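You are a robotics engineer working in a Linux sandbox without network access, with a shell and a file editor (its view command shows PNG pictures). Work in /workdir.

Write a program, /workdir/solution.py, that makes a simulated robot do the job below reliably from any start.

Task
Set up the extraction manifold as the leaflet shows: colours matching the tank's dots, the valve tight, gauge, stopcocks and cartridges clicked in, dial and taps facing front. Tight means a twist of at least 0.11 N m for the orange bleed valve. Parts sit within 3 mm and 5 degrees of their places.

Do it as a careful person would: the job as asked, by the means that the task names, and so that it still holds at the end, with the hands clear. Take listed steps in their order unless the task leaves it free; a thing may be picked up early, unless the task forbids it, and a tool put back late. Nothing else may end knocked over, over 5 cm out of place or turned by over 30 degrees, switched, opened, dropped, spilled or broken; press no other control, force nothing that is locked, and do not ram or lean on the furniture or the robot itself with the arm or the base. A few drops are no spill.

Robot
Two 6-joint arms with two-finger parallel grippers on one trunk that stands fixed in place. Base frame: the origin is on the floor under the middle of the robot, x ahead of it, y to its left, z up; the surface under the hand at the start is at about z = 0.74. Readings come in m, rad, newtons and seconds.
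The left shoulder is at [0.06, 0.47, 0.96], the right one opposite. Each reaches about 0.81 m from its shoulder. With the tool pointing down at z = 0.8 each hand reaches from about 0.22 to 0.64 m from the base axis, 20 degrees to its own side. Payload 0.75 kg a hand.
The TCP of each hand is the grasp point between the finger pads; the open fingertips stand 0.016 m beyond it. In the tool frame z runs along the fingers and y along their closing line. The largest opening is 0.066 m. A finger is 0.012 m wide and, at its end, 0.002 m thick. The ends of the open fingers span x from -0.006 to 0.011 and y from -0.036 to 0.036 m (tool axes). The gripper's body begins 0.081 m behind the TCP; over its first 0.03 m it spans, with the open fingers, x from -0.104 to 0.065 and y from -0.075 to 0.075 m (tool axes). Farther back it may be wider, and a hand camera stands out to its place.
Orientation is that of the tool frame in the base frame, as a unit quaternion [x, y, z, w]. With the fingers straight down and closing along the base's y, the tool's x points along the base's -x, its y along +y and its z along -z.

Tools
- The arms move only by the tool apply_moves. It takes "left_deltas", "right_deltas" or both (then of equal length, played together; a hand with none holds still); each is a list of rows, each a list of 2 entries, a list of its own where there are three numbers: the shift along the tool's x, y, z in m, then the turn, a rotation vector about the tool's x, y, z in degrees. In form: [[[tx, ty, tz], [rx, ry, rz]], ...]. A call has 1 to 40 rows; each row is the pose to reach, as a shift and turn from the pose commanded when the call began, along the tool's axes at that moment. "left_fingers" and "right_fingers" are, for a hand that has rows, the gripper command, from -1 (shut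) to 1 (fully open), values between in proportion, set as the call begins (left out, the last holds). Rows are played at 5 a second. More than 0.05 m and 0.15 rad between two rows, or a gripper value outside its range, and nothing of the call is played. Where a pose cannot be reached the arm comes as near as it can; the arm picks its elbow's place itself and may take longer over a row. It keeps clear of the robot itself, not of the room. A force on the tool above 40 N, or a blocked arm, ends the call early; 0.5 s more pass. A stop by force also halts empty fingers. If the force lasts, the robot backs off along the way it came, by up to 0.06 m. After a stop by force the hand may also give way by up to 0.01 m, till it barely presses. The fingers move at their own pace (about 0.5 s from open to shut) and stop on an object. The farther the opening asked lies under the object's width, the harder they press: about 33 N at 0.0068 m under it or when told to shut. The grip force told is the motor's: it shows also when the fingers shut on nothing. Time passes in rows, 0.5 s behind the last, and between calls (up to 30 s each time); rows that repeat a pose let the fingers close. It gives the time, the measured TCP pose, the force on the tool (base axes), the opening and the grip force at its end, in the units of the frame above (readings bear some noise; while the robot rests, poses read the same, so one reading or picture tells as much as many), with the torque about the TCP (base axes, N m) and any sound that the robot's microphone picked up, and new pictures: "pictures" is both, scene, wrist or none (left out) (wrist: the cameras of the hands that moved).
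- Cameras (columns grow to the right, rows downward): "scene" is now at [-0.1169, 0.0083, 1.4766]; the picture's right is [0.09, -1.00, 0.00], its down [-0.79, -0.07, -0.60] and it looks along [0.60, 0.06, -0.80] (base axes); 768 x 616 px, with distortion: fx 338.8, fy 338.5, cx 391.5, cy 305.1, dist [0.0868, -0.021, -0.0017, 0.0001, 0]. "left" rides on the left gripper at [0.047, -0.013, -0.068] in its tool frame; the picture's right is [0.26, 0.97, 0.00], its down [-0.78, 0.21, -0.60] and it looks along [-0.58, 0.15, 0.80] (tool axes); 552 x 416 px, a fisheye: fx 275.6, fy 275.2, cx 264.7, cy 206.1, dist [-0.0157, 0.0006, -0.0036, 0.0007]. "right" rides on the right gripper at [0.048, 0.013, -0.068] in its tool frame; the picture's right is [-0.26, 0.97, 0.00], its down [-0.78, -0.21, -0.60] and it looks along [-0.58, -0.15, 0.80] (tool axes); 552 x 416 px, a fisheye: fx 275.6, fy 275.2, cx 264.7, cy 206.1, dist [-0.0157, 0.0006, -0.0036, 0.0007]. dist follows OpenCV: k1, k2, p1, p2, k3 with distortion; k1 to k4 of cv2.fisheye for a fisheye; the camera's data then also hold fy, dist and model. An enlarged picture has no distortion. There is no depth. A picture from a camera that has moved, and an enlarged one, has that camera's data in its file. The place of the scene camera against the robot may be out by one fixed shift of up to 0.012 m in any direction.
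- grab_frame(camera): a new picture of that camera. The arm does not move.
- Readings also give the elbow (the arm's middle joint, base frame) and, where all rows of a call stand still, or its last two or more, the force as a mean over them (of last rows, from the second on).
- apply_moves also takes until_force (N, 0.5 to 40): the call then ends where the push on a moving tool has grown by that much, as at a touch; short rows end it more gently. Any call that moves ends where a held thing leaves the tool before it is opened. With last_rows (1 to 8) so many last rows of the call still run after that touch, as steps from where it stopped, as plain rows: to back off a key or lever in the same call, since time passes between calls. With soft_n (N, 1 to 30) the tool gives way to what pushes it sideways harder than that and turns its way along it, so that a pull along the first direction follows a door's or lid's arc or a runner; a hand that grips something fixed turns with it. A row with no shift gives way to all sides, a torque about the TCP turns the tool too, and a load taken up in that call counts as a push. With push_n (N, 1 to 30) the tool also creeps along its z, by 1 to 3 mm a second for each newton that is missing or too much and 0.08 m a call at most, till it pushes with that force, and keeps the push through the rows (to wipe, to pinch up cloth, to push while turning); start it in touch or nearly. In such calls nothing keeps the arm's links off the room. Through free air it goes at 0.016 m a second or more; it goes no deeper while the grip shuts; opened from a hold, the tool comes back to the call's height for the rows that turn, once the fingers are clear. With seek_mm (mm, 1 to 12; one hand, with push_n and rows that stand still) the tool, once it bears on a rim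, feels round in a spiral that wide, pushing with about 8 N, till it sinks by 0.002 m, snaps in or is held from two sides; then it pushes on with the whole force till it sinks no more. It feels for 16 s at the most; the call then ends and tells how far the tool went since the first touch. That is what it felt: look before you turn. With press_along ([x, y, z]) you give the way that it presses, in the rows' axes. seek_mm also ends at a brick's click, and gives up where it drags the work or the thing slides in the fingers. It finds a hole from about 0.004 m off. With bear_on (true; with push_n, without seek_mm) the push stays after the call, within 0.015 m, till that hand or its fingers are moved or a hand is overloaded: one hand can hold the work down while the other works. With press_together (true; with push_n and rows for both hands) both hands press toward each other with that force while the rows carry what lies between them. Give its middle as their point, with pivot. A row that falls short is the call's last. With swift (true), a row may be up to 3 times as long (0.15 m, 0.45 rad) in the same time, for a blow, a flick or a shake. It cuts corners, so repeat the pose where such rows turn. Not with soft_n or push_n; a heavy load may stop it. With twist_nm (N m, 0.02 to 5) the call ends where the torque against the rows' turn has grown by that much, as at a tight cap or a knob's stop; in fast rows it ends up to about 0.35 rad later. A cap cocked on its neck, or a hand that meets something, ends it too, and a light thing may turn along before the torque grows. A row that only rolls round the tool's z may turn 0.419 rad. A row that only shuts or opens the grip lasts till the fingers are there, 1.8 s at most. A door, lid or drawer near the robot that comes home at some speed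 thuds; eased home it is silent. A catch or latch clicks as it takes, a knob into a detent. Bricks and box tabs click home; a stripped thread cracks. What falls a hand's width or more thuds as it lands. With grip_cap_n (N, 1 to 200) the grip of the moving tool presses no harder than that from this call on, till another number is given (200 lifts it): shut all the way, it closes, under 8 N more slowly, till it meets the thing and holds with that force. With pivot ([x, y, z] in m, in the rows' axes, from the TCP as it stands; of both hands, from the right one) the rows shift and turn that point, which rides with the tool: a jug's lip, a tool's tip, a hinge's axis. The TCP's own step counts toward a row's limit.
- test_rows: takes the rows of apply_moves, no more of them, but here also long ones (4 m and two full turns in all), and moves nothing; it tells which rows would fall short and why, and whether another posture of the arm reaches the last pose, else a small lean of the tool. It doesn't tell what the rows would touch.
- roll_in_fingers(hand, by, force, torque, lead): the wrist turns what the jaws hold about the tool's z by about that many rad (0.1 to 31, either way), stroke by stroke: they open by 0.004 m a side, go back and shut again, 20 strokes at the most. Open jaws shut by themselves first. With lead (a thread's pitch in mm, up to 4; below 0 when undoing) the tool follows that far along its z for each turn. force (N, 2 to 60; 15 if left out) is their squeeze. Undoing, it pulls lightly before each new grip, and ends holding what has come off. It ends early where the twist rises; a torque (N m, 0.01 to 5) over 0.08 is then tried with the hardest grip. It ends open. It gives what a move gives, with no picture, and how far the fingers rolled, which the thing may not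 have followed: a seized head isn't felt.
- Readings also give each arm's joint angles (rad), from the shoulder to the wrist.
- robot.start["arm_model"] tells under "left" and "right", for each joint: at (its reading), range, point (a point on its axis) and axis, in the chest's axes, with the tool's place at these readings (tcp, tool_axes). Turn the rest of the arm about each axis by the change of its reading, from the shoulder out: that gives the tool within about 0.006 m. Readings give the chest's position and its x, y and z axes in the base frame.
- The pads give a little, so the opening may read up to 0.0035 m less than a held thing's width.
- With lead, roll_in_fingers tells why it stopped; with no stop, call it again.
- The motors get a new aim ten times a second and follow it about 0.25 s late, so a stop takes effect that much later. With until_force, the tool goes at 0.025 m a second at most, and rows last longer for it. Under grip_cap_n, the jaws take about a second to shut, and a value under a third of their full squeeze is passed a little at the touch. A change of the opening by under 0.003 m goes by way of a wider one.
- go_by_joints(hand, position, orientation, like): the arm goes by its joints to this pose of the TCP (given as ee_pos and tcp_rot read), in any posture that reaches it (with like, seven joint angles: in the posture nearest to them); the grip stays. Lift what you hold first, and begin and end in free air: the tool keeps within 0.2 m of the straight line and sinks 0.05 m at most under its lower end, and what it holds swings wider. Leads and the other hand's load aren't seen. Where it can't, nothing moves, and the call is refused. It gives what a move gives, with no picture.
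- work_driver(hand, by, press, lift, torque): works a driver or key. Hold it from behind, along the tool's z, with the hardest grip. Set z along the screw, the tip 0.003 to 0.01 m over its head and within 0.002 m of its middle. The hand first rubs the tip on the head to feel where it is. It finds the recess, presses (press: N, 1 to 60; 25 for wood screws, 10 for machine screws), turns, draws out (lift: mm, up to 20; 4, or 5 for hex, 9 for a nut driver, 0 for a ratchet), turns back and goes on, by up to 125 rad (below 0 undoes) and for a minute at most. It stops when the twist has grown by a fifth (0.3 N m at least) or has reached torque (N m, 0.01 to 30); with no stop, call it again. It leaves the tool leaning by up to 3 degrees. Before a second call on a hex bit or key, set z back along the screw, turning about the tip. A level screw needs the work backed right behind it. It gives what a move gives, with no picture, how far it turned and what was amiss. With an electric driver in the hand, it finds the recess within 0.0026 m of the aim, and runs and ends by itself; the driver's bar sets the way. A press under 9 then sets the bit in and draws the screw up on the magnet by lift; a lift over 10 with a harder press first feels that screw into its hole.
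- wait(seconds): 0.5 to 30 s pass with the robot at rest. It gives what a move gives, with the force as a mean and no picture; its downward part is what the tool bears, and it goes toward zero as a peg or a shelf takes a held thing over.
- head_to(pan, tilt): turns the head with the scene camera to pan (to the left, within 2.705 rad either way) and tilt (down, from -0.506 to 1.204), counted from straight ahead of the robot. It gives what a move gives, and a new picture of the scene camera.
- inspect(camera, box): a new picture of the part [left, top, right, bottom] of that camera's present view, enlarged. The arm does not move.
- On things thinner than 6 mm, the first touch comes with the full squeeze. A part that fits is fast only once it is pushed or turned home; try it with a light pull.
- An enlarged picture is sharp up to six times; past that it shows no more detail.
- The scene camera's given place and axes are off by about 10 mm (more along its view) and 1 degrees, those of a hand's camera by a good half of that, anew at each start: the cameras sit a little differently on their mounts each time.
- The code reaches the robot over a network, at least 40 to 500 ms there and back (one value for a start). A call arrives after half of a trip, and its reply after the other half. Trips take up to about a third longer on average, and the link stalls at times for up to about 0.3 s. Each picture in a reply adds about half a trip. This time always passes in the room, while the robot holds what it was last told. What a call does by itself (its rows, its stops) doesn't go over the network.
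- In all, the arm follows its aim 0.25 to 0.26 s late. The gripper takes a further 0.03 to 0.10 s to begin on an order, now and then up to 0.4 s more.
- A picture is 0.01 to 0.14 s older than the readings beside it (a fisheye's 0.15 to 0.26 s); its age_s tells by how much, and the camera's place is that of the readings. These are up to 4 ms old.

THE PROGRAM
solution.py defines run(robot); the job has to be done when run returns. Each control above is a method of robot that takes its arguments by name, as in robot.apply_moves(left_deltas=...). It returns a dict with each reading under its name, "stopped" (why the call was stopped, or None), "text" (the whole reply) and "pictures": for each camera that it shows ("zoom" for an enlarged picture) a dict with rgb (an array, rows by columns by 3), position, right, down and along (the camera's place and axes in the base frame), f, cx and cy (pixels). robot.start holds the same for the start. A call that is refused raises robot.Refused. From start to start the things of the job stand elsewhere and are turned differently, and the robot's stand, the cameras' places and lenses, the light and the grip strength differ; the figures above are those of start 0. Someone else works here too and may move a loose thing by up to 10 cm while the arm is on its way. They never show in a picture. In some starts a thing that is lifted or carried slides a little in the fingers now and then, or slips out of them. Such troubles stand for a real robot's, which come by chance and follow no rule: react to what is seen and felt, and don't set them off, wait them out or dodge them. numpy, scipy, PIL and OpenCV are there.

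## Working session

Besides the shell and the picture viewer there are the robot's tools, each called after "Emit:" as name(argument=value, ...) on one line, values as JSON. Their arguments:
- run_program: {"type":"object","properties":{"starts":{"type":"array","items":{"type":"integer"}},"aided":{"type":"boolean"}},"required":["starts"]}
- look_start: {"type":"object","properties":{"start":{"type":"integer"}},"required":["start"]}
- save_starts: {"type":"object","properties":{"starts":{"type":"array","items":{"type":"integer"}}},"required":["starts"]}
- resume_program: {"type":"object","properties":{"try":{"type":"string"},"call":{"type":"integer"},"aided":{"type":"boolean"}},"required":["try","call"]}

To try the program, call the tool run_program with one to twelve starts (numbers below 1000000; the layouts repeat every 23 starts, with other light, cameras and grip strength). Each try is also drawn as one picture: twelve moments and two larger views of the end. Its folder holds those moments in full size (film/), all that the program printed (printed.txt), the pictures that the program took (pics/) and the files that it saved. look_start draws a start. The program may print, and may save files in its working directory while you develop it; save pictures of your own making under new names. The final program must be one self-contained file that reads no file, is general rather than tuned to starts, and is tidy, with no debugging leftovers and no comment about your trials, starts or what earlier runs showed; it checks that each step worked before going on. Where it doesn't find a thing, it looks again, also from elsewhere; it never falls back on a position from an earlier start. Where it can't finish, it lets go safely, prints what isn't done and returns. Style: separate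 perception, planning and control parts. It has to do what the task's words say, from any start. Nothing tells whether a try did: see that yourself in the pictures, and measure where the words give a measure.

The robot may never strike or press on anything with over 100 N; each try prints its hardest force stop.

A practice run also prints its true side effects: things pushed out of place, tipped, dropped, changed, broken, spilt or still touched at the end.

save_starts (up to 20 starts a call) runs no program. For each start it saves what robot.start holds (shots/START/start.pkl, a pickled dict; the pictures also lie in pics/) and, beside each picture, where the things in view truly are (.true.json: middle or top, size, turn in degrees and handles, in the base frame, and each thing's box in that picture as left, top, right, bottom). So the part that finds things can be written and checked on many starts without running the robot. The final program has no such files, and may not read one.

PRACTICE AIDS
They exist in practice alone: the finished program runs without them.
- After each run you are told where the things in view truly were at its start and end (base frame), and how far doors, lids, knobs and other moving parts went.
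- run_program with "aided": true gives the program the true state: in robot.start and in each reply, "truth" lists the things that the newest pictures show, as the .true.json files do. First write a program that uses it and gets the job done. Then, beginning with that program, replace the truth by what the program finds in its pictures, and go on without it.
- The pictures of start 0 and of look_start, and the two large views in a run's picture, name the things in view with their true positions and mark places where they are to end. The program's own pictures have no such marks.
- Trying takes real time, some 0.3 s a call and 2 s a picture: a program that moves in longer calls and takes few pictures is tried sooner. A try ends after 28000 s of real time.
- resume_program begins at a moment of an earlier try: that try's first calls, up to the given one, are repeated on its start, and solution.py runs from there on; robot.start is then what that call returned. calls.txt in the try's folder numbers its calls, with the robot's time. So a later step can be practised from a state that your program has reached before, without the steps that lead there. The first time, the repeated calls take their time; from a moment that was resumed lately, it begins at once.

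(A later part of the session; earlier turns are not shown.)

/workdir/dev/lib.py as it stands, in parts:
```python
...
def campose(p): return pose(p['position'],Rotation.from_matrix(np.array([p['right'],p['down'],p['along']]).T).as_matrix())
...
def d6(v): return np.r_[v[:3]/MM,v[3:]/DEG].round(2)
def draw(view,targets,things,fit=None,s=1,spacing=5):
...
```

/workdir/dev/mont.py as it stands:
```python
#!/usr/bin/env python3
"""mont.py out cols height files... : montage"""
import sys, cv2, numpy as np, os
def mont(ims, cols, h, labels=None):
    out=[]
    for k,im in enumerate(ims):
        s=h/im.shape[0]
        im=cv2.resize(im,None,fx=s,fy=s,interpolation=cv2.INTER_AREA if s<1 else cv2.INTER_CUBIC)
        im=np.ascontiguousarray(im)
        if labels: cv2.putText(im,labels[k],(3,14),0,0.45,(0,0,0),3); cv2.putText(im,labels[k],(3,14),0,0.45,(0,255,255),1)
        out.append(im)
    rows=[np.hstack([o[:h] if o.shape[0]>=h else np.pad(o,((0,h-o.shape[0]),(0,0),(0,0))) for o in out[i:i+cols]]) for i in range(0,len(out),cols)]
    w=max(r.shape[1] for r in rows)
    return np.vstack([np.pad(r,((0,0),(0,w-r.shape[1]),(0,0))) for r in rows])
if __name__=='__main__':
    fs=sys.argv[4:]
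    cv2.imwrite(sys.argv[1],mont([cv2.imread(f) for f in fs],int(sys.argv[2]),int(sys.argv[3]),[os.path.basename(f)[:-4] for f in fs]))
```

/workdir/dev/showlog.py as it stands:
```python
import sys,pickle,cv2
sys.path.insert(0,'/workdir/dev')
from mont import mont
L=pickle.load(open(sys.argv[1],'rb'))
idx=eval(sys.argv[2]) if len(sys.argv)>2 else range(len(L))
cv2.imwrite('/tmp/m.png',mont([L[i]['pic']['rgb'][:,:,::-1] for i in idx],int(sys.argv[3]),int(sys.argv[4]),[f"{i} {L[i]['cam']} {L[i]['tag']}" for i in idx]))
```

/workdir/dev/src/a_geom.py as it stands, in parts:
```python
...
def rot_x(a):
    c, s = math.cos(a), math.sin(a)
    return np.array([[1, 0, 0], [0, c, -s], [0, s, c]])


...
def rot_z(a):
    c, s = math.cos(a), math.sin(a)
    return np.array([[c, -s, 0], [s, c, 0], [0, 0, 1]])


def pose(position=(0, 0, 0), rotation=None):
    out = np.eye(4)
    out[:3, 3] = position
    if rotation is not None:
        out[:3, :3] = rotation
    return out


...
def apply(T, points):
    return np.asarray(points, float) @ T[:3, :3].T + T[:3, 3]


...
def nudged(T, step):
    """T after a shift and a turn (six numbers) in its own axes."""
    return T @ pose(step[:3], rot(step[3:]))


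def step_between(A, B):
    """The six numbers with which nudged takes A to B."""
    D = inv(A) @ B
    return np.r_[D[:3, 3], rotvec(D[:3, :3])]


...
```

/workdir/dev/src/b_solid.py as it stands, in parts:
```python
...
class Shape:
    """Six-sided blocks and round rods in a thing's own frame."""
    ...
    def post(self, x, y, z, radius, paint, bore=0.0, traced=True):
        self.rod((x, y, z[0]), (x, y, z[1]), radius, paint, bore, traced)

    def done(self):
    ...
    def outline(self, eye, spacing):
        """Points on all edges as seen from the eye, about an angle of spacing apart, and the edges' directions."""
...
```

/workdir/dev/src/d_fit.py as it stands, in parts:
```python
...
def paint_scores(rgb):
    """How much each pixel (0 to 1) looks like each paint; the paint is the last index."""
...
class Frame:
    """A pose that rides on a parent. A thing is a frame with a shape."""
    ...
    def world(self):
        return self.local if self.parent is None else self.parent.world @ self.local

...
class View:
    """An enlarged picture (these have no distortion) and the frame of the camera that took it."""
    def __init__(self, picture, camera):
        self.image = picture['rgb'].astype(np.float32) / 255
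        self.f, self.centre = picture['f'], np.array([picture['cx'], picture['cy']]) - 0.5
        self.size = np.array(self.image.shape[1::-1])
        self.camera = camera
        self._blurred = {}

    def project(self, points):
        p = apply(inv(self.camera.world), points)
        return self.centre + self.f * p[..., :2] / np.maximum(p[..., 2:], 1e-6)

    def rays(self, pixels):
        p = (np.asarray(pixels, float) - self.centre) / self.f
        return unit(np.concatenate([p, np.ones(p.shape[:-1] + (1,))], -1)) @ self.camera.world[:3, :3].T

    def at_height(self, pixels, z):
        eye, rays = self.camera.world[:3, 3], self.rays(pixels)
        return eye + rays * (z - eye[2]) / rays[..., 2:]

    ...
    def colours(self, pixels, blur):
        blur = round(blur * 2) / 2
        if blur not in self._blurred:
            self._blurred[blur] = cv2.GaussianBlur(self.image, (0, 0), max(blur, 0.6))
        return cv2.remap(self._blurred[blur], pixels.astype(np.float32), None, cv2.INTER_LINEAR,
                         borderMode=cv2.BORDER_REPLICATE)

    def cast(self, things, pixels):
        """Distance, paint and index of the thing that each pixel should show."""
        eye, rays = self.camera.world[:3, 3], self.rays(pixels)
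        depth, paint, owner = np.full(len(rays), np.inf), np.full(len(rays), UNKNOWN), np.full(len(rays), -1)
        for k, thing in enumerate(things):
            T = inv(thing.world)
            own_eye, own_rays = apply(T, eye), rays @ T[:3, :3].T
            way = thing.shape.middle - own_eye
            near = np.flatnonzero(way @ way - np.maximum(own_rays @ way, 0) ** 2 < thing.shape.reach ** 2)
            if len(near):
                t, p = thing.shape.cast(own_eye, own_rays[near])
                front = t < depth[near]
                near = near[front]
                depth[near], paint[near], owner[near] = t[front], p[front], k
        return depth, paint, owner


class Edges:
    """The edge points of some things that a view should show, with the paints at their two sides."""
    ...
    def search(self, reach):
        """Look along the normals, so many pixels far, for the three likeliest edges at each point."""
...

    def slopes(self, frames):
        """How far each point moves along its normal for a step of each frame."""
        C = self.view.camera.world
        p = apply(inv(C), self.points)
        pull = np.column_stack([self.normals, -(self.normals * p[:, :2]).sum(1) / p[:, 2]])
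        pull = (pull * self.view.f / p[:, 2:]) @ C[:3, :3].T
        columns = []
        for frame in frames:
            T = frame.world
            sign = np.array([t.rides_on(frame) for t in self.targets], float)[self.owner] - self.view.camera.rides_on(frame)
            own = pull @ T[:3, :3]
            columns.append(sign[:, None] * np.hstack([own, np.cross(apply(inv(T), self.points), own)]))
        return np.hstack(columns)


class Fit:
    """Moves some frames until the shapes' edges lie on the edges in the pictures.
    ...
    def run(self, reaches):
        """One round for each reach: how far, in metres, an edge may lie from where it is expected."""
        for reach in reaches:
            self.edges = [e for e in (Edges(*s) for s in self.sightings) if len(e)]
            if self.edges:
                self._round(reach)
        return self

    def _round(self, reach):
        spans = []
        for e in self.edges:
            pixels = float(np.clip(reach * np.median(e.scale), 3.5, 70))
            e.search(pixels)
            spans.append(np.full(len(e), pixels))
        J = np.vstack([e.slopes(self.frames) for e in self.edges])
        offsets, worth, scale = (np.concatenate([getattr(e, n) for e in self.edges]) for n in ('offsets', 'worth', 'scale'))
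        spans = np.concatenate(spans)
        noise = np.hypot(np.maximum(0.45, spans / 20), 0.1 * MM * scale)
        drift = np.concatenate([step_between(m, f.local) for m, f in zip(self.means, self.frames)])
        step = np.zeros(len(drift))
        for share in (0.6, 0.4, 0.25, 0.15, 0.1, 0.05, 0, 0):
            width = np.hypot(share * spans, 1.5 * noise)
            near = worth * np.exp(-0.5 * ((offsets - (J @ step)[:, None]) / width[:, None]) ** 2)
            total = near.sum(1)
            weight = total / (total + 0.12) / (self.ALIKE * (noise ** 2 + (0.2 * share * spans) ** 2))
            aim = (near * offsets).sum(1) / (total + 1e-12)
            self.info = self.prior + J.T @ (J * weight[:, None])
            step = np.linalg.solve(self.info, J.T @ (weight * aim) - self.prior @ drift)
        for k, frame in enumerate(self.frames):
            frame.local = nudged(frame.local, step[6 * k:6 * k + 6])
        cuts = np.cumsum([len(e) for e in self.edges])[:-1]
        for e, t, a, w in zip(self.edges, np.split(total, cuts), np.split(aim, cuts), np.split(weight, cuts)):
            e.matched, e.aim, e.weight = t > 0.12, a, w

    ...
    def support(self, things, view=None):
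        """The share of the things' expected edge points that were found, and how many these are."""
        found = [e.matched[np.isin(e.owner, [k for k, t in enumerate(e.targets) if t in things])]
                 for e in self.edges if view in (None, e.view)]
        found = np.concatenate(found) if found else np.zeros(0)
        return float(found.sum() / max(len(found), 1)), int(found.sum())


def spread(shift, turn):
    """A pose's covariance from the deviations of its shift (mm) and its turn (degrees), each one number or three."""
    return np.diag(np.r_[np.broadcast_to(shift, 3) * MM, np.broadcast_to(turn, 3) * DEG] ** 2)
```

View /tmp/m.png

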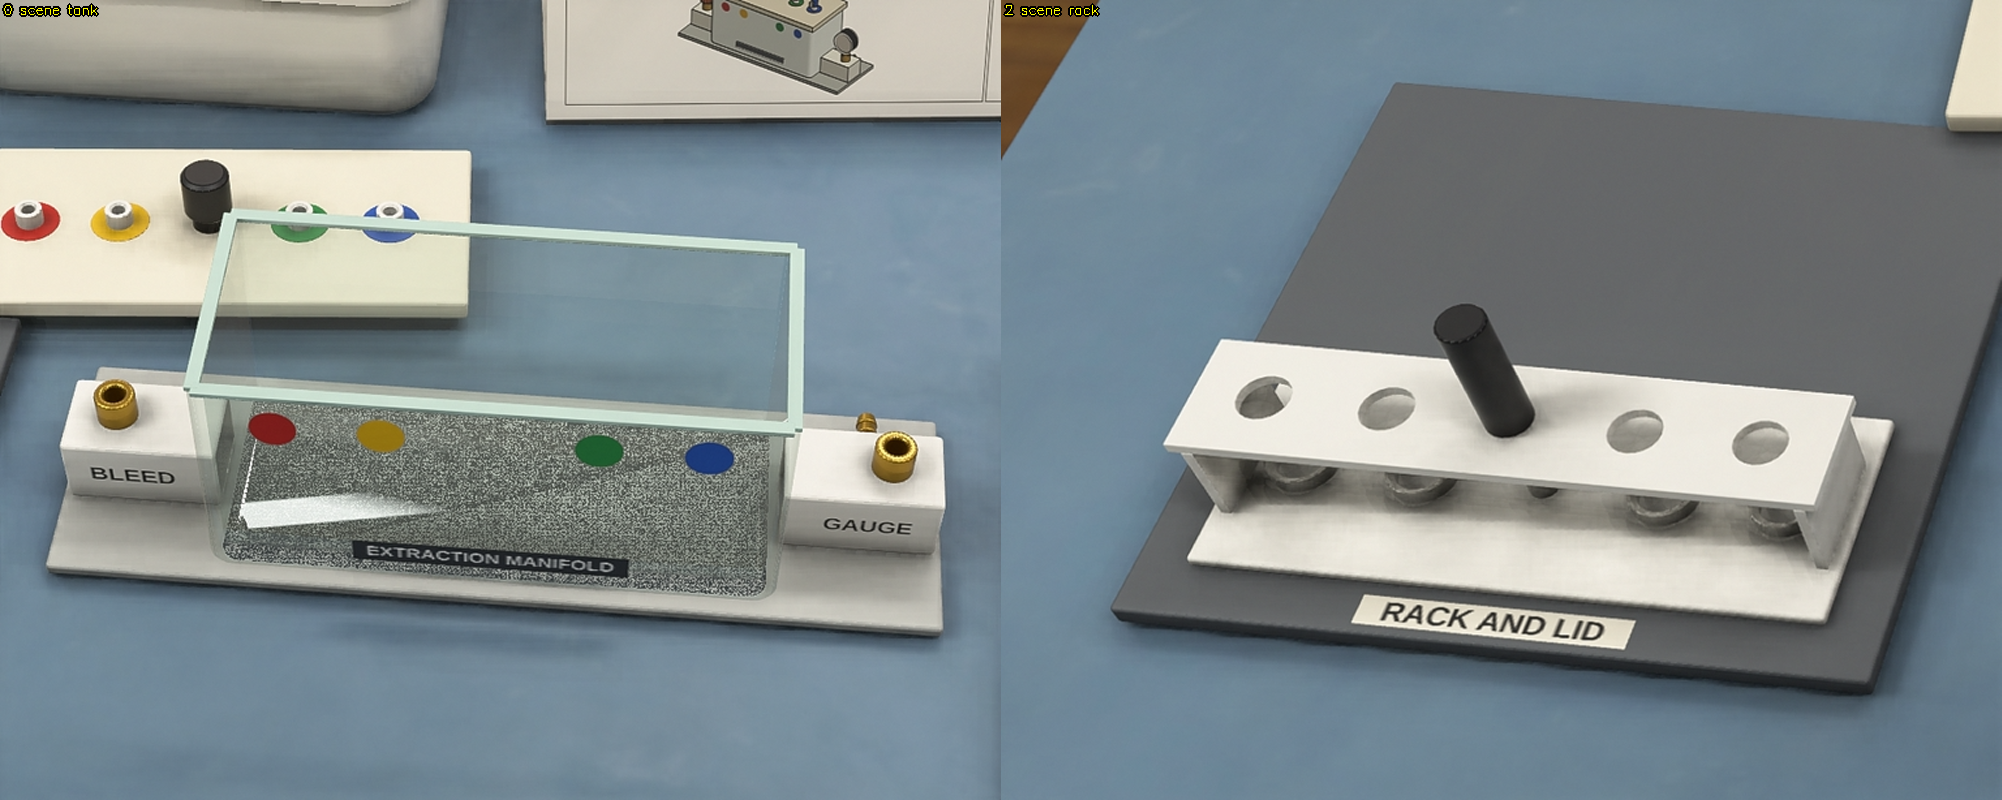

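```bash
cd /workdir; cat > /tmp/t.py <<'EOF'
exec(open('/workdir/dev/lib.py').read())
L=pickle.load(open('runs/005_start0/log.pkl','rb'))
def V(i): return View(L[i]['pic'],Frame(campose(L[i]['pic'])))
v=V(0); k=614/800
def hz(u,w,z): return v.at_height(np.array([u,w])*k,z)
def hx(u,w,x):
    e=v.camera.world[:3,3]; r=v.rays(np.array([u,w])*k); return e+r*(x-e[0])/r[0]
c=np.array([0.4825,0.0555,0.74])
def P(n,p): print(n,((p-c)*1000).round(1))
for n,a in dict(FLb=(48,574),FRb=(942,636)).items(): P(n,hz(*a,0.74))
P('FLt',hx(48,567,0.4295)); P('FRt',hx(942,627,0.4295))
P('BLt',hz(98,367,0.746)); P('BRt',hz(935,422,0.746))
for n,a in dict(blkFLb=(66,493),blkFRb=(938,553)).items(): P(n,hz(*a,0.746))
P('blkFLt',hx(60,442,c[0]-.018)); P('blkFRt',hx(945,502,c[0]-.018)); P('blkBL',hx(78,380,c[0]+.018)); P('blkBR',hx(942,437,c[0]+.018))
P('bleedtop',hx(114,393,c[0])); P('gaugetop',hx(896,446,c[0])); P('gt l',hx(873,446,c[0])); P('gt hole',hx(885,446,c[0]))
for z in (0.835,0.845):
  for n,a in dict(rFL=(186,384),rFR=(802,430),rBL=(225,211),rBR=(804,245)).items(): P(n,hz(*a,z))
for n,a in dict(red=(272,429),yel=(381,436),gr=(599,451),bl=(710,458),blr=(734,459),lab0=(352,540),lab1=(629,578)).items(): P(n,hx(*a,c[0]-.047))
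print('lid')
for n,a in dict(red=(30,221),yel=(120,222),gr=(299,222),bl=(390,223),r=(419,223),cBR=(471,151),cFR=(468,305)).items(): P(n,hz(*a,0.752))
v=V(2); c=np.array([0.387,0.41,0.75])
def hz(u,w,z): return v.at_height(np.array([u-1001,w])*k,z)
print('rack')
for n,a in dict(FL=(1187,561),FR=(1827,619),BR=(1893,421)).items(): P(n,hz(*a,0.753))
for z in (0.79,0.80):
  for n,a in dict(FL=(1163,445),FR=(1820,501),BR=(1855,396),BL=(1220,340),h1=(1264,397),h2=(1386,408),h3=(1635,431),h4=(1761,442),h4r=(1789,442),post=(1510,418)).items(): P(n,hz(*a,z))
P('top',hz(1461,323,0.838)); P('topr',hz(1487,323,0.838))
for n,a in dict(FL=(1112,608),FR=(1873,683),BL=(1395,83)).items(): P('tray'+n,hz(*a,0.75))
EOF
python3 /tmp/t.py; python3 dev/showlog.py runs/005_start0/log.pkl "[34,39,44,37,40,41,46,47,48,36]" 5 400
```

```text
FLb [-55.8 180.9   0. ]
FRb [ -53.8 -181.4    0. ]
FLt [-53.  181.4   1.1]
FRt [ -53.  -180.6    4.9]
BLt [ 53.4 180.8   6. ]
BRt [  54.7 -180.7    6. ]
blkFLb [-17.7 180.4   6. ]
blkFRb [ -16.4 -179.9    6. ]
blkFLt [-18.  177.9  39.1]
blkFRt [ -18.  -177.2   40.5]
blkBL [ 18.  178.1  36.7]
blkBR [  18.  -177.4   38.3]
bleedtop [ -0.  157.7  50.7]
gaugetop [  -0.  -156.7   51.4]
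gt l [  -0.  -147.7   50.4]
gt hole [  -0.  -152.4   50.9]
rFL [-31.7 118.1  95. ]
rFR [ -33.5 -114.9   95. ]
rBL [ 62.6 118.4  95. ]
rBR [  64.6 -115.    95. ]
rFL [-40.6 115.5 105. ]
rFR [ -42.3 -113.8  105. ]
rBL [ 52.3 115.8 105. ]
rBR [  54.2 -113.9  105. ]
red [-47.   83.2  90.2]
yel [-47.   41.9  90.6]
gr [-47.  -40.   90.7]
bl [-47.  -81.3  91.1]
blr [-47.  -90.2  91.5]
lab0 [-47.   55.9  25.9]
lab1 [-47.  -55.1  14.2]
lid
red [133.7 227.1  12. ]
yel [136.8 186.2  12. ]
gr [144.3 105.1  12. ]
bl [147.4  63.8  12. ]
r [148.6  50.7  12. ]
cBR [198.5  31.7  12. ]
cFR [99.4 23.6 12. ]
rack
FL [-41.9  98.7   3. ]
FR [ -45.  -111.2    3. ]
BR [  34.5 -112.3    3. ]
FL [-23.3  98.5  40. ]
FR [ -25.8 -112.4   40. ]
BR [  15.7 -112.6   40. ]
BL [19.6 97.5 40. ]
h1 [-1.9 74.3 40. ]
h2 [-2.6 34.1 40. ]
h3 [ -4.4 -47.2  40. ]
h4 [ -5.  -87.9  40. ]
h4r [ -4.2 -96.7  40. ]
post [-2.9 -6.3 40. ]
FL [-30.3  91.2  50. ]
FR [ -32.8 -116.6   50. ]
BR [   8.1 -116.8   50. ]
BL [12.  90.2 50. ]
h1 [-9.2 67.4 50. ]
h2 [-9.9 27.8 50. ]
h3 [-11.7 -52.4  50. ]
h4 [-12.3 -92.5  50. ]
h4r [ -11.5 -101.1   50. ]
post [-10.2 -12.1  50. ]
top [-3.9 -7.2 88. ]
topr [ -3.2 -15.   88. ]
trayFL [-59.8 117.2   0. ]
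trayFR [ -65.3 -130.5    0. ]
trayBL [174.7 110.8   0. ]
```

View /tmp/m.png

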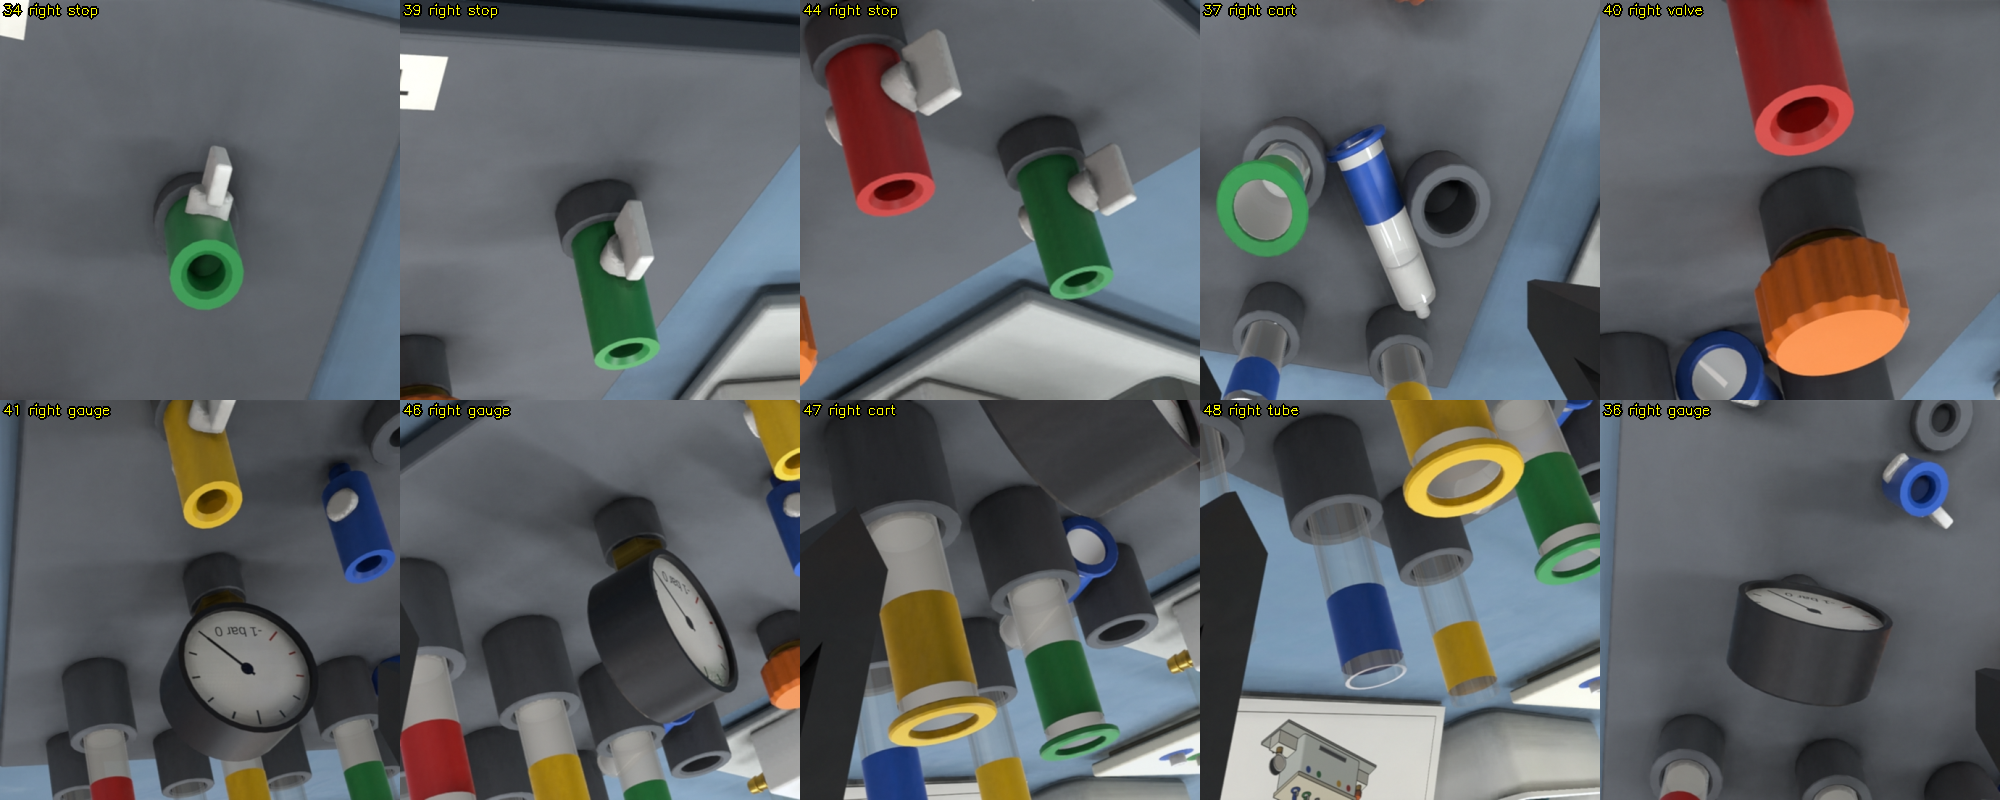

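```bash
cd /workdir; python3 - <<'EOF'
s=open('dev/src/d_fit.py').read()
s=s.replace('''    def slopes(self, frames):
        """How far each point moves along its normal for a step of each frame."""
        C = self.view.camera.world
        p = apply(inv(C), self.points)
        pull = np.column_stack([self.normals, -(self.normals * p[:, :2]).sum(1) / p[:, 2]])''','''    def slopes(self, frames, way=None):
        """How far each point moves along its normal (or another way in the picture) for a step of each frame."""
        C = self.view.camera.world
        p = apply(inv(C), self.points)
        way = self.normals if way is None else np.broadcast_to(way, self.normals.shape)
        pull = np.column_stack([way, -(way * p[:, :2]).sum(1) / p[:, 2]])''')
s=s.replace('''    def slopes(self, frames, way=None):''','''    def likeness(self, places, radius):
        """For each set of places of the points: how many find their two paints within the radius."""
        cell, maps = self.view.paints_within(radius)
        vague = np.isin(self.paints, (UNKNOWN, HOLE, CLEAR))
        wanted = np.where(vague, self.paints[::-1] + 15, self.paints)
        found = 1
        for side, sign in enumerate((1, -1)):
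            at = ((places + sign * 0.8 * radius * self.normals + 0.5) / cell + 1).astype(np.int32)
            found = found * maps[np.clip(at[..., 1], 0, maps.shape[0] - 1), np.clip(at[..., 0], 0, maps.shape[1] - 1), wanted[side]]
        return found.sum(-1)

    def slopes(self, frames, way=None):''')
s=s.replace('''    def cast(self, things, pixels):''','''    def paints_within(self, radius):
        """Coarse maps of where each paint is near, followed by maps of where something else is near."""
        cell = max(1, round(radius / 2))
        fine = max(1, min(cell, 2))
        if fine not in self._scores:
            self._scores[fine] = paint_scores(cv2.resize(self.colours(None, 0.6), None, fx=1 / fine, fy=1 / fine,
                                                         interpolation=cv2.INTER_AREA))
        scores = np.dstack([self._scores[fine], 1 - self._scores[fine]])
        scores = cv2.dilate(scores, np.ones((math.ceil(cell / fine),) * 2, np.uint8))
        scores = cv2.resize(scores, None, fx=fine / cell, fy=fine / cell, interpolation=cv2.INTER_NEAREST_EXACT)
        scores = cv2.GaussianBlur(cv2.dilate(scores, np.ones((3, 3), np.uint8)), (3, 3), 0)
        return cell, np.pad(scores, ((1, 1), (1, 1), (0, 0)), constant_values=0.2)

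    def cast(self, things, pixels):''')
s=s.replace("self._blurred = {}","self._blurred, self._scores = {}, {}")
s=s.replace('''        return cv2.remap(self._blurred[blur]''','''        if pixels is None:
            return self._blurred[blur]
        return cv2.remap(self._blurred[blur]''')
s=s.replace('''    def _round(self, reach):''','''    def hunt(self, tries=1200):
        """A rough search through all that the beliefs allow, for when the edges may be far off."""
        edges = [e for e in (Edges(*s, spacing=16) for s in self.sightings) if len(e) > 3]
        if not edges:
            return self
        rng = np.random.default_rng(0)
        root = np.linalg.cholesky(np.linalg.inv(self.prior))
        slopes = [np.stack([e.slopes(self.frames, way) for way in np.eye(2)], 1) @ root for e in edges]
        ranges = [math.sqrt(np.median((s ** 2).sum((1, 2)))) for s in slopes]
        count = sum(map(len, edges))
        best, width = np.zeros((1, len(root))), 1.0
        while True:
            draws = np.vstack([best, best[rng.integers(len(best), size=tries)] + width * rng.normal(size=(tries, len(root)))])
            score = -0.003 * count * (draws ** 2).sum(1)
            for e, s, r in zip(edges, slopes, ranges):
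                places = e.pixels + (draws @ s.reshape(-1, len(root)).T).reshape(len(draws), -1, 2)
                score = score + e.likeness(places, max(3.0, 0.3 * width * r))
            best = draws[np.argsort(-score)[:12]]
            if width * max(ranges) < 12:
                break
            width, tries = width * 0.55, 500
        for frame, step in zip(self.frames, (root @ best[0]).reshape(-1, 6)):
            frame.local = nudged(frame.local, step)
        return self

    def _round(self, reach):''')
open('dev/src/d_fit.py','w').write(s)
EOF
cat > dev/models.py <<'EOF'
P=dict(bx=54,by=180,bz=6,kx=18,ky0=114,ky1=178,kz=40,py=156,pr=9,pz=52,pb=4.5,rx=48,ry=115,rz=111,rw=4,rh=2,dx=48,dz=90,dr=9,d1=40,d2=80,lby=55,lbz0=14,lbz1=26,
 lx=53,ly=118,lz0=4,lz1=12,ldr=13,lpr=6,lpz=19,lpb=3,lkr=11,lkz0=25,lkz1=44,lsr=6,
 ax=41,ay=106,az=3,tx=21,ty=106,tz0=40,tz1=43,hr=9,apr=8,apz=88,wy=100,wx=19,
 s_r=6,s_z0=7,s_z1=31,s_tr=2.5,s_b=3,s_cz=17,s_cr=3.5,s_c0=7.5,s_c1=7.5,s_f=14.5,s_fh=5,s_fw=1.2,
 c_r=7.6,c_b0=45,c_b1=66,c_f0=70,c_f1=72,c_fr=10.5,c_fb=7,c_z0=9,c_tr=2.5,c_wr=7.5,
 t_r=8,t_b0=50,t_b1=68,
 g_r=21,g_z=39,g_f=10,g_k=10,g_dr=18.5,g_sr=4,g_nr=6,g_n0=12,g_n1=18,
 v_r=12.7,v_z0=16,v_z1=29,v_tr=11,v_sr=4,v_nr=7,v_n0=12,
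 yx=120,yy=110,h_t=90,h_c=30,h_g=-29,h_s=-89,h_y1=27,h_y2=81,h_r=13,h_b=9,h_z=25,hs_r=7,hs_z=6,hs_b=3.5,hg_r=8,hg_z=11,hg_b=4.5,ylx=-110,ylw=7,yly=45)
def tank(p):
    s=Shape(); g=type('G',(),p)
    s.box((-g.bx,g.bx),(-g.by,g.by),(0,g.bz),WHITE)
    for k in (-1,1):
        s.box((-g.kx,g.kx),(k*g.ky0,k*g.ky1),(g.bz,g.kz),WHITE)
        s.post(0,k*g.py,(g.kz,g.pz),g.pr,BRASS,g.pb)
        s.box((k*g.rx,k*(g.rx-g.rw)),(-g.ry,g.ry),(g.rz-g.rh,g.rz),MINT)
        s.box((-g.rx,g.rx),(k*g.ry,k*(g.ry-g.rw)),(g.rz-g.rh,g.rz),MINT)
    for c,y in zip((RED,YELLOW,GREEN,BLUE),(g.d2,g.d1,-g.d1,-g.d2)):
        s.rod((-g.dx,y,g.dz),(-g.dx+0.1,y,g.dz),g.dr,c)
    s.box((-44,44),(-110,110),(g.bz,g.bz+4),UNKNOWN,False)
    return s.done()
def lid(p):
    s=Shape(); g=type('G',(),p)
    s.box((-g.lx,g.lx),(-g.ly,g.ly),(g.lz0,g.lz1),WHITE)
    for c,y in zip((RED,YELLOW,GREEN,BLUE),(g.d2,g.d1,-g.d1,-g.d2)):
        s.post(0,y,(g.lz1,g.lz1+0.2),g.ldr,c); s.post(0,y,(g.lz1,g.lpz),g.lpr,WHITE,g.lpb)
    s.post(0,0,(g.lz1,g.lkz0),g.lsr,BLACK); s.post(0,0,(g.lkz0,g.lkz1),g.lkr,BLACK)
    return s.done()
def rack(p):
    s=Shape(); g=type('G',(),p)
    s.box((-g.ax,g.ax),(-g.ay,g.ay),(0,g.az),WHITE)
    s.box((-g.tx,g.tx),(-g.ty,g.ty),(g.tz0,g.tz1),WHITE)
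    for y in (g.d2,g.d1,-g.d1,-g.d2): s.post(0,y,(g.tz1,g.tz1+0.05),g.hr,HOLE)
    for k in (-1,1): s.box((-g.wx,g.wx),(k*g.wy,k*(g.wy+3)),(g.az,g.tz0),WHITE,False)
    s.post(0,0,(g.tz1,g.apz),g.apr,BLACK)
    return s.done()
def stopcock(p,c):
    s=Shape(); g=type('G',(),p)
    s.post(0,0,(0,g.s_z0),g.s_tr,c); s.post(0,0,(g.s_z0,g.s_z1),g.s_r,c,g.s_b)
    s.rod((-g.s_c0,0,g.s_cz),(g.s_c1,0,g.s_cz),g.s_cr,WHITE)
    s.box((-g.s_f,-g.s_c0),(-g.s_fw,g.s_fw),(g.s_cz-g.s_fh,g.s_cz+g.s_fh),WHITE)
    return s.done()
def cartridge(p,c):
    s=Shape(); g=type('G',(),p)
    s.post(0,0,(0,g.c_z0),g.c_tr,WHITE); s.post(0,0,(g.c_z0,g.c_f0),g.c_wr,WHITE); s.post(0,0,(g.c_b0,g.c_b1),g.c_r,c)
    s.post(0,0,(g.c_f0,g.c_f1),g.c_fr,c,g.c_fb)
    return s.done()
def tube(p,c):
    s=Shape(); g=type('G',(),p)
    s.post(0,0,(g.t_b0,g.t_b1),g.t_r,c)
    return s.done()
def gauge(p):
    s=Shape(); g=type('G',(),p)
    s.rod((-g.g_f,0,g.g_z),(g.g_k,0,g.g_z),g.g_r,BLACK); s.rod((-g.g_f-0.05,0,g.g_z),(-g.g_f,0,g.g_z),g.g_dr,WHITE)
    s.post(0,0,(0,g.g_n0),g.g_sr,BRASS); s.post(0,0,(g.g_n0,g.g_n1),g.g_nr,BRASS)
    return s.done()
def valve(p):
    s=Shape(); g=type('G',(),p)
    s.post(0,0,(g.v_z0,g.v_z1),g.v_r,ORANGE); s.post(0,0,(g.v_z1,30),g.v_tr,ORANGE)
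    s.post(0,0,(0,g.v_n0),g.v_sr,BRASS); s.post(0,0,(g.v_n0,g.v_z0),g.v_nr,BRASS)
    return s.done()
def tray(p):
    s=Shape(); g=type('G',(),p)
    s.box((-g.yx,g.yx),(-g.yy,g.yy),(-10,0),GREY)
    s.box((g.ylx-g.ylw,g.ylx+g.ylw),(-g.yly,g.yly),(0,0.2),WHITE)
    for y in (-g.h_y2,-g.h_y1,g.h_y1,g.h_y2):
        s.post(g.h_t,y,(0,g.h_z),g.h_r,GREY,g.h_b); s.post(g.h_c,y,(0,g.h_z),g.h_r,GREY,g.h_b); s.post(g.h_s,y,(0,g.hs_z),g.hs_r,GREY,g.hs_b)
    for y in (-54,54): s.post(g.h_g,y,(0,g.hg_z),g.hg_r,GREY,g.hg_b)
    return s.done()
def mat(p):
    s=Shape(); s.box((-120,120),(-125,125),(-10,0),GREY); return s.done()
def table(p):
    s=Shape(); s.box((300,800),(-600,600),(730,740),TABLE,False); return s.done()
EOF
cat > dev/ba.py <<'EOF'
exec(open('/workdir/dev/lib.py').read()); exec(open('/workdir/dev/models.py').read())
if os.path.exists('/workdir/dev/P.json'): P.update(json.load(open('/workdir/dev/P.json')))
def mk(fn,T,*a,parent=None):
    f=Frame(T,parent,fn(P,*a)); f.fn=lambda p:fn(p,*a); return f
def ba(sight,beliefs,free,reach,things,psig=3.0,means=None):
    """joint step on frames and shape params"""
    frames=list(beliefs); n=6*len(frames); H=np.zeros((n+len(free),)*2); g=np.zeros(len(H)); allE=[]
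    pert={}
    for k,name in enumerate(free):
        q=dict(P); q[name]+=1e-5
        for t in things:
            s=t.fn(q)
            if any(not np.array_equal(getattr(s,a),getattr(t.shape,a)) for a in ('lines','base','top','radius','bore')): pert.setdefault(t,[]).append((k,s))
    for v,tg,th in sight:
        e=Edges(v,tg,th,7)
        if len(e)<5: continue
        px=float(np.clip(reach*np.median(e.scale),3.5,70)); e.search(px)
        J=np.zeros((len(e),len(H))); J[:,:n]=e.slopes(frames)
        eye=v.camera.world[:3,3]; start=0
        for j,t in enumerate(tg):
            T=t.world; oe=apply(inv(T),eye); base=t.shape.outline(oe,7/v.f)[0]; m=e.owner==j
            if m.any():
              for k,s in pert.get(t,[]):
                o=s.outline(oe,7/v.f)[0]
                if len(o)!=len(base): continue
                J[m,n+k]=((v.project(apply(T,o[e.index[m]-start]))-e.pixels[m])*e.normals[m]).sum(1)/1e-5
            start+=len(base)
        allE.append((e,J,px))
    step=np.zeros(len(H))
    Pr=np.zeros_like(H); dr=np.zeros(len(H))
    for k,f in enumerate(frames):
        Pr[6*k:6*k+6,6*k:6*k+6]=np.linalg.inv(beliefs[f])
        if means and f in means: dr[6*k:6*k+6]=step_between(means[f],f.local)
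    Pr[n:,n:]=np.eye(len(free))/psig**2
    for share in (0.5,0.3,0.2,0.1,0.05,0):
        H=Pr.copy(); g=-Pr@dr
        for e,J,px in allE:
            noise=np.hypot(max(0.45,px/20),0.1*MM*e.scale); width=np.hypot(share*px,1.5*noise)
            near=e.worth*np.exp(-0.5*((e.offsets-(J@step)[:,None])/width[:,None])**2); tot=near.sum(1)
            w=tot/(tot+0.12)/(5*(noise**2+(0.2*share*px)**2)); aim=(near*e.offsets).sum(1)/(tot+1e-12)
            H+=J.T@(J*w[:,None]); g+=J.T@(w*aim); e.matched=tot>0.12; e.res=aim-J@step
        step=np.linalg.solve(H,g)
    for k,f in enumerate(frames): f.local=nudged(f.local,step[6*k:6*k+6])
    for k,name in enumerate(free): P[name]+=float(step[n+k])
    for t in things: t.shape=t.fn(P)
    sd=np.sqrt(np.diag(np.linalg.inv(H)))[n:]
    class F: edges=[e for e,_,_ in allE]
    return F,dict(zip(free,sd))
def showP(sd): print(' '.join(f"{k}={P[k]:.2f}({v:.2f})" for k,v in sd.items()))
EOF
cat > dev/cal1.py <<'EOF'
exec(open('/workdir/dev/ba.py').read())
L=pickle.load(open('/workdir/runs/005_start0/log.pkl','rb'))
Tk=mk(tank,pose([0.4835,0.0555,0.74])); Ld=mk(lid,pose([0.624,0.205,0.7415],rot_z(5*DEG)@rot_x(3*DEG))); Rk=mk(rack,pose([0.387,0.41,0.75],rot_z(-1*DEG)))
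Ty=mk(tray,pose([0.4627,-0.2668,0.75],rot_z(-3.8*DEG))); Tb=mk(table,np.eye(4)); Mt=mk(mat,pose([0.445,0.408,0.75],rot_z(-1*DEG)))
parts=[]
for c,y in zip((YELLOW,BLUE,RED,GREEN),(81,27,-27,-81)): parts.append(mk(tube,pose([0.090,y*MM,0]),c,parent=Ty))
for c,y in zip((GREEN,YELLOW,RED),(27,-27,-81)): parts.append(mk(cartridge,pose([0.030,y*MM,0]),c,parent=Ty))
for c,y in zip((GREEN,RED,YELLOW),(81,27,-81)): parts.append(mk(stopcock,pose([-0.089,y*MM,0.0005]),c,parent=Ty))
parts.append(mk(valve,pose([-0.029,0.054,0]),parent=Ty)); parts.append(mk(gauge,pose([-0.029,-0.054,0]),parent=Ty))
things=[Tk,Ld,Rk,Ty,Mt,Tb]+parts; tg=[t for t in things if t is not Tb]
sc=Frame(campose(L[0]['pic']))
views=[View(l['pic'],sc if l['cam']=='scene' else Frame(campose(l['pic']))) for l in L]
if __name__=='__main__':
    t=time.time()
    f=Fit([(v,tg,things) for v in views[:4]],{sc:spread(8,0.7)}).hunt().run([4*MM,2*MM]); print(time.time()-t,d6(step_between(campose(L[0]['pic']),sc.local)))
    f=Fit([(v,tg,things) for v in views[:4]],{sc:spread(8,0.7),Tk:spread((5,5,0.01),(0.01,0.01,1)),Ld:spread(2,2),Mt:spread((5,5,0.01),(0.01,0.01,1))}).run([4*MM,3*MM,2*MM])
    cv2.imwrite('/tmp/m.png',mont([draw(v,tg,things,f) for v in views[:4]],2,614))
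EOF
python3 dev/cal1.py
```

```text
4.2712721824646 [15.43  7.33 -0.78  0.55 -1.05  0.02]
```

View /tmp/m.png

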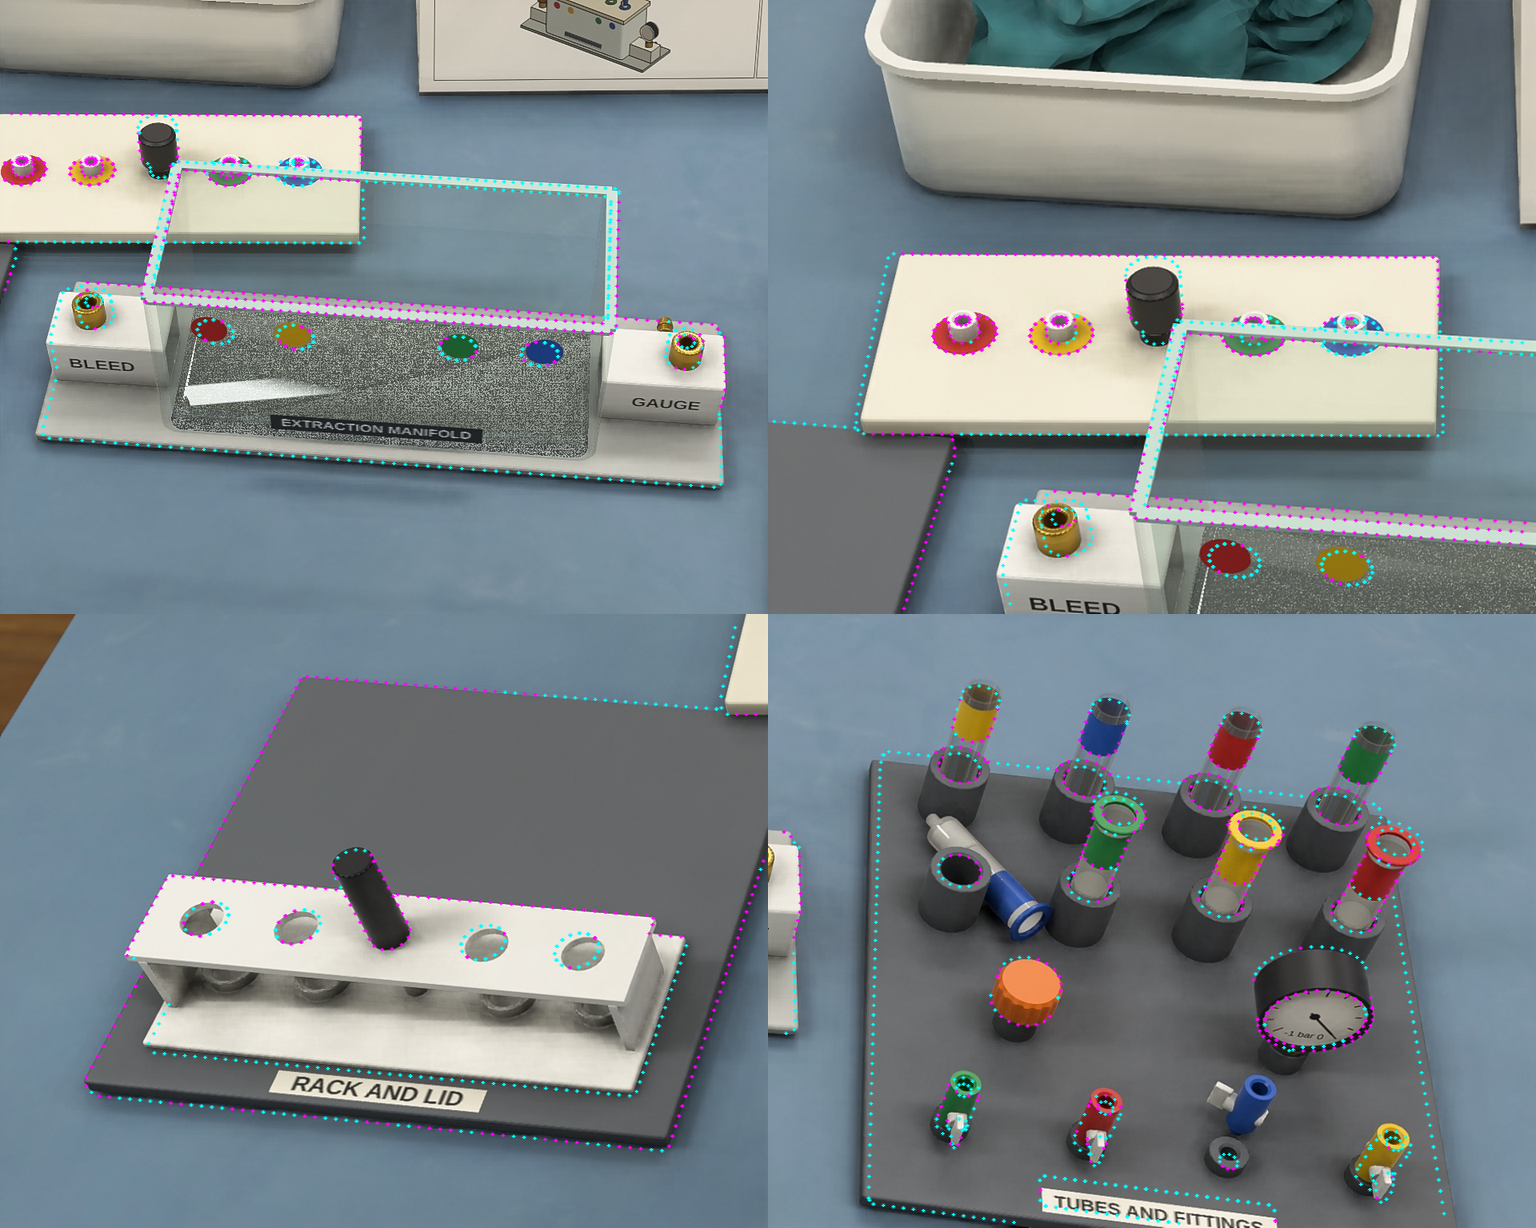

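```bash
cd /workdir; cat > dev/cal2.py <<'EOF'
exec(open('/workdir/dev/cal1.py').read().split("if __name__")[0])
P.update(yx=118,yy=113,ylx=-117+3,ax=39,ay=104,lkz1=41,lkr=10.5)
for t in things: t.shape=t.fn(P)
Ty.local=nudged(Ty.local,np.zeros(6))
sc.local=nudged(sc.local,np.r_[np.array([15.43,7.33,-0.78])*MM,np.array([0.55,-1.05,0.02])*DEG])
f=Fit([(v,tg,things) for v in views[:4]],{sc:spread(8,0.7),Tk:spread((5,5,0.01),(0.01,0.01,1)),Ld:spread(2,2),Mt:spread((5,5,0.01),(0.01,0.01,1))}).run([4*MM,3*MM,2*MM])
good=list(range(4))
for i in range(4,49):
    v=views[i]; t=time.time(); c0=v.camera.local.copy()
    f=Fit([(v,tg,things)],{v.camera:spread(8,2.5)}).hunt().run([6*MM,4*MM,2*MM])
    s=f.support(tg); print(i,L[i]['cam'],d6(step_between(c0,v.camera.local)),round(s[0],2),s[1],round(time.time()-t,1))
pickle.dump(([v.camera.local for v in views],[t.local for t in things]),open('/tmp/cal2.pkl','wb'))
json.dump(P,open('/workdir/dev/P.json','w'))
cv2.imwrite('/tmp/m.png',mont([draw(views[i],tg,things) for i in (5,8,11,16,20,26,29,39,41,44,47,48)],4,450))
EOF
python3 dev/cal2.py
```

```text
4 left [-6.92  3.27 -8.57  3.08 -0.99  0.81] 0.37 295 0.8
5 left [ 4.28 -0.35 -6.02  2.75 -1.18  0.69] 0.4 275 0.5
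6 left [ 1.94  2.43 -7.07  0.06 -0.93 -0.57] 0.39 376 0.9
7 left [ 5.3   0.42  0.5   0.   -3.32 -0.79] 0.38 390 1.2
8 left [ 6.77 -2.88  0.65 -2.95 -1.17  0.24] 0.5 396 0.8
9 left [ 2.96  6.46 -2.17  3.13 -2.11  0.43] 0.5 424 0.6
10 left [ 4.26 -4.78 -0.34 -2.75 -2.    0.37] 0.65 607 0.7
11 left [-13.4   -3.33  -0.5   -0.89   2.61   2.46] 0.52 401 1.0
12 left [ 4.   -0.   -2.45 -1.44  0.57  0.3 ] 0.33 291 0.8
13 left [ 0.76 -1.53 -4.17  2.21  0.27  0.42] 0.26 162 0.7
14 left [-3.99  0.29 -7.73  3.03 -0.95  1.39] 0.52 403 0.6
15 left [-7.36  2.93 -8.59  3.04 -0.91  0.73] 0.36 287 0.6
16 left [-12.49  -1.7  -14.9   -0.83   1.3   -0.19] 0.61 232 0.4
17 left [15.13  6.21 -5.95  1.25 -2.49  0.65] 0.36 124 0.5
18 left [ 4.82  0.1  -4.61  1.72  0.93  0.55] 0.37 132 0.4
19 left [ 0.69  2.8  -5.36 -0.22 -1.47 -1.55] 0.35 184 0.6
20 left [ 3.11  9.01 -7.71 -0.42  1.2  -0.3 ] 0.42 181 0.7
21 left [ 2.87  5.8  -5.87 -1.92  1.93  1.29] 0.22 225 1.2
22 right [-0.75 -2.63  7.1   0.17 -0.64  1.22] 0.36 321 0.7
23 right [-1.4  -5.08  5.87  0.27 -0.75  0.92] 0.48 384 0.6
24 right [-4.64 -4.4   3.88 -1.11 -0.53  1.36] 0.38 181 0.4
25 right [-2.22 -0.32  5.04 -0.3  -1.07  1.81] 0.31 205 0.5
26 right [-7.24 -7.16  5.96 -1.62 -1.28  0.69] 0.48 262 0.5
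27 right [-2.5  -1.79  7.34  0.51 -0.38  1.59] 0.54 306 0.4
28 right [-6.93 -7.7   5.75 -1.88 -0.75  0.62] 0.46 269 0.5
29 right [ -7.71 -11.83  10.64  -0.53  -2.6   -0.23] 0.4 261 0.4
30 right [-4.39 -3.24  2.36 -1.21 -1.12  0.88] 0.32 143 0.4
31 right [-3.33 -5.99 -0.43  0.35 -0.28  1.47] 0.41 212 0.5
32 right [-6.41 -0.41  4.54  0.84  0.29  1.11] 0.5 292 0.6
33 right [-0.75 -3.12  7.1   0.17 -0.65  1.24] 0.36 319 0.7
34 right [ 4.   -5.54  3.35 -0.46 -1.87  0.51] 0.62 77 0.4
35 right [ 0.28 10.58  7.01  3.58 -0.73 -0.13] 0.82 50 0.4
36 right [-14.01  -0.99  -0.18  -0.14   2.86   3.34] 0.68 182 0.6
37 right [ 0.84 -3.14  1.8  -1.27 -1.54  0.19] 0.6 154 0.4
38 right [-1.06 -8.16  3.56 -2.61 -0.63  0.31] 0.47 84 0.3
39 right [ 0.29 -0.48 -4.68  2.12 -1.16 -0.78] 0.57 109 0.3
40 right [ 2.14 -8.98 -6.59 -0.42 -2.44  0.81] 0.78 147 0.4
41 right [-3.51 -5.49 -2.65  0.57 -2.42 -0.1 ] 0.46 218 0.5
42 right [-3.12  1.64  0.12  0.04 -2.45  0.62] 0.44 228 0.7
43 right [-1.61  2.34  2.09  0.08 -2.01  0.69] 0.46 193 0.6
44 right [ 3.34 -3.94 -1.09 -0.62 -2.74 -0.03] 0.49 163 0.6
45 right [-2.22 -4.36  1.95 -0.87 -2.4  -0.52] 0.57 104 0.6
46 right [-1.13 -2.62  1.   -0.39 -2.41 -0.12] 0.51 267 0.8
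47 right [-2.13 -2.07  0.08 -0.34 -2.4  -0.42] 0.47 314 0.9
48 right [-2.78 -0.43  0.97 -0.15 -2.02  1.1 ] 0.53 284 0.8
```

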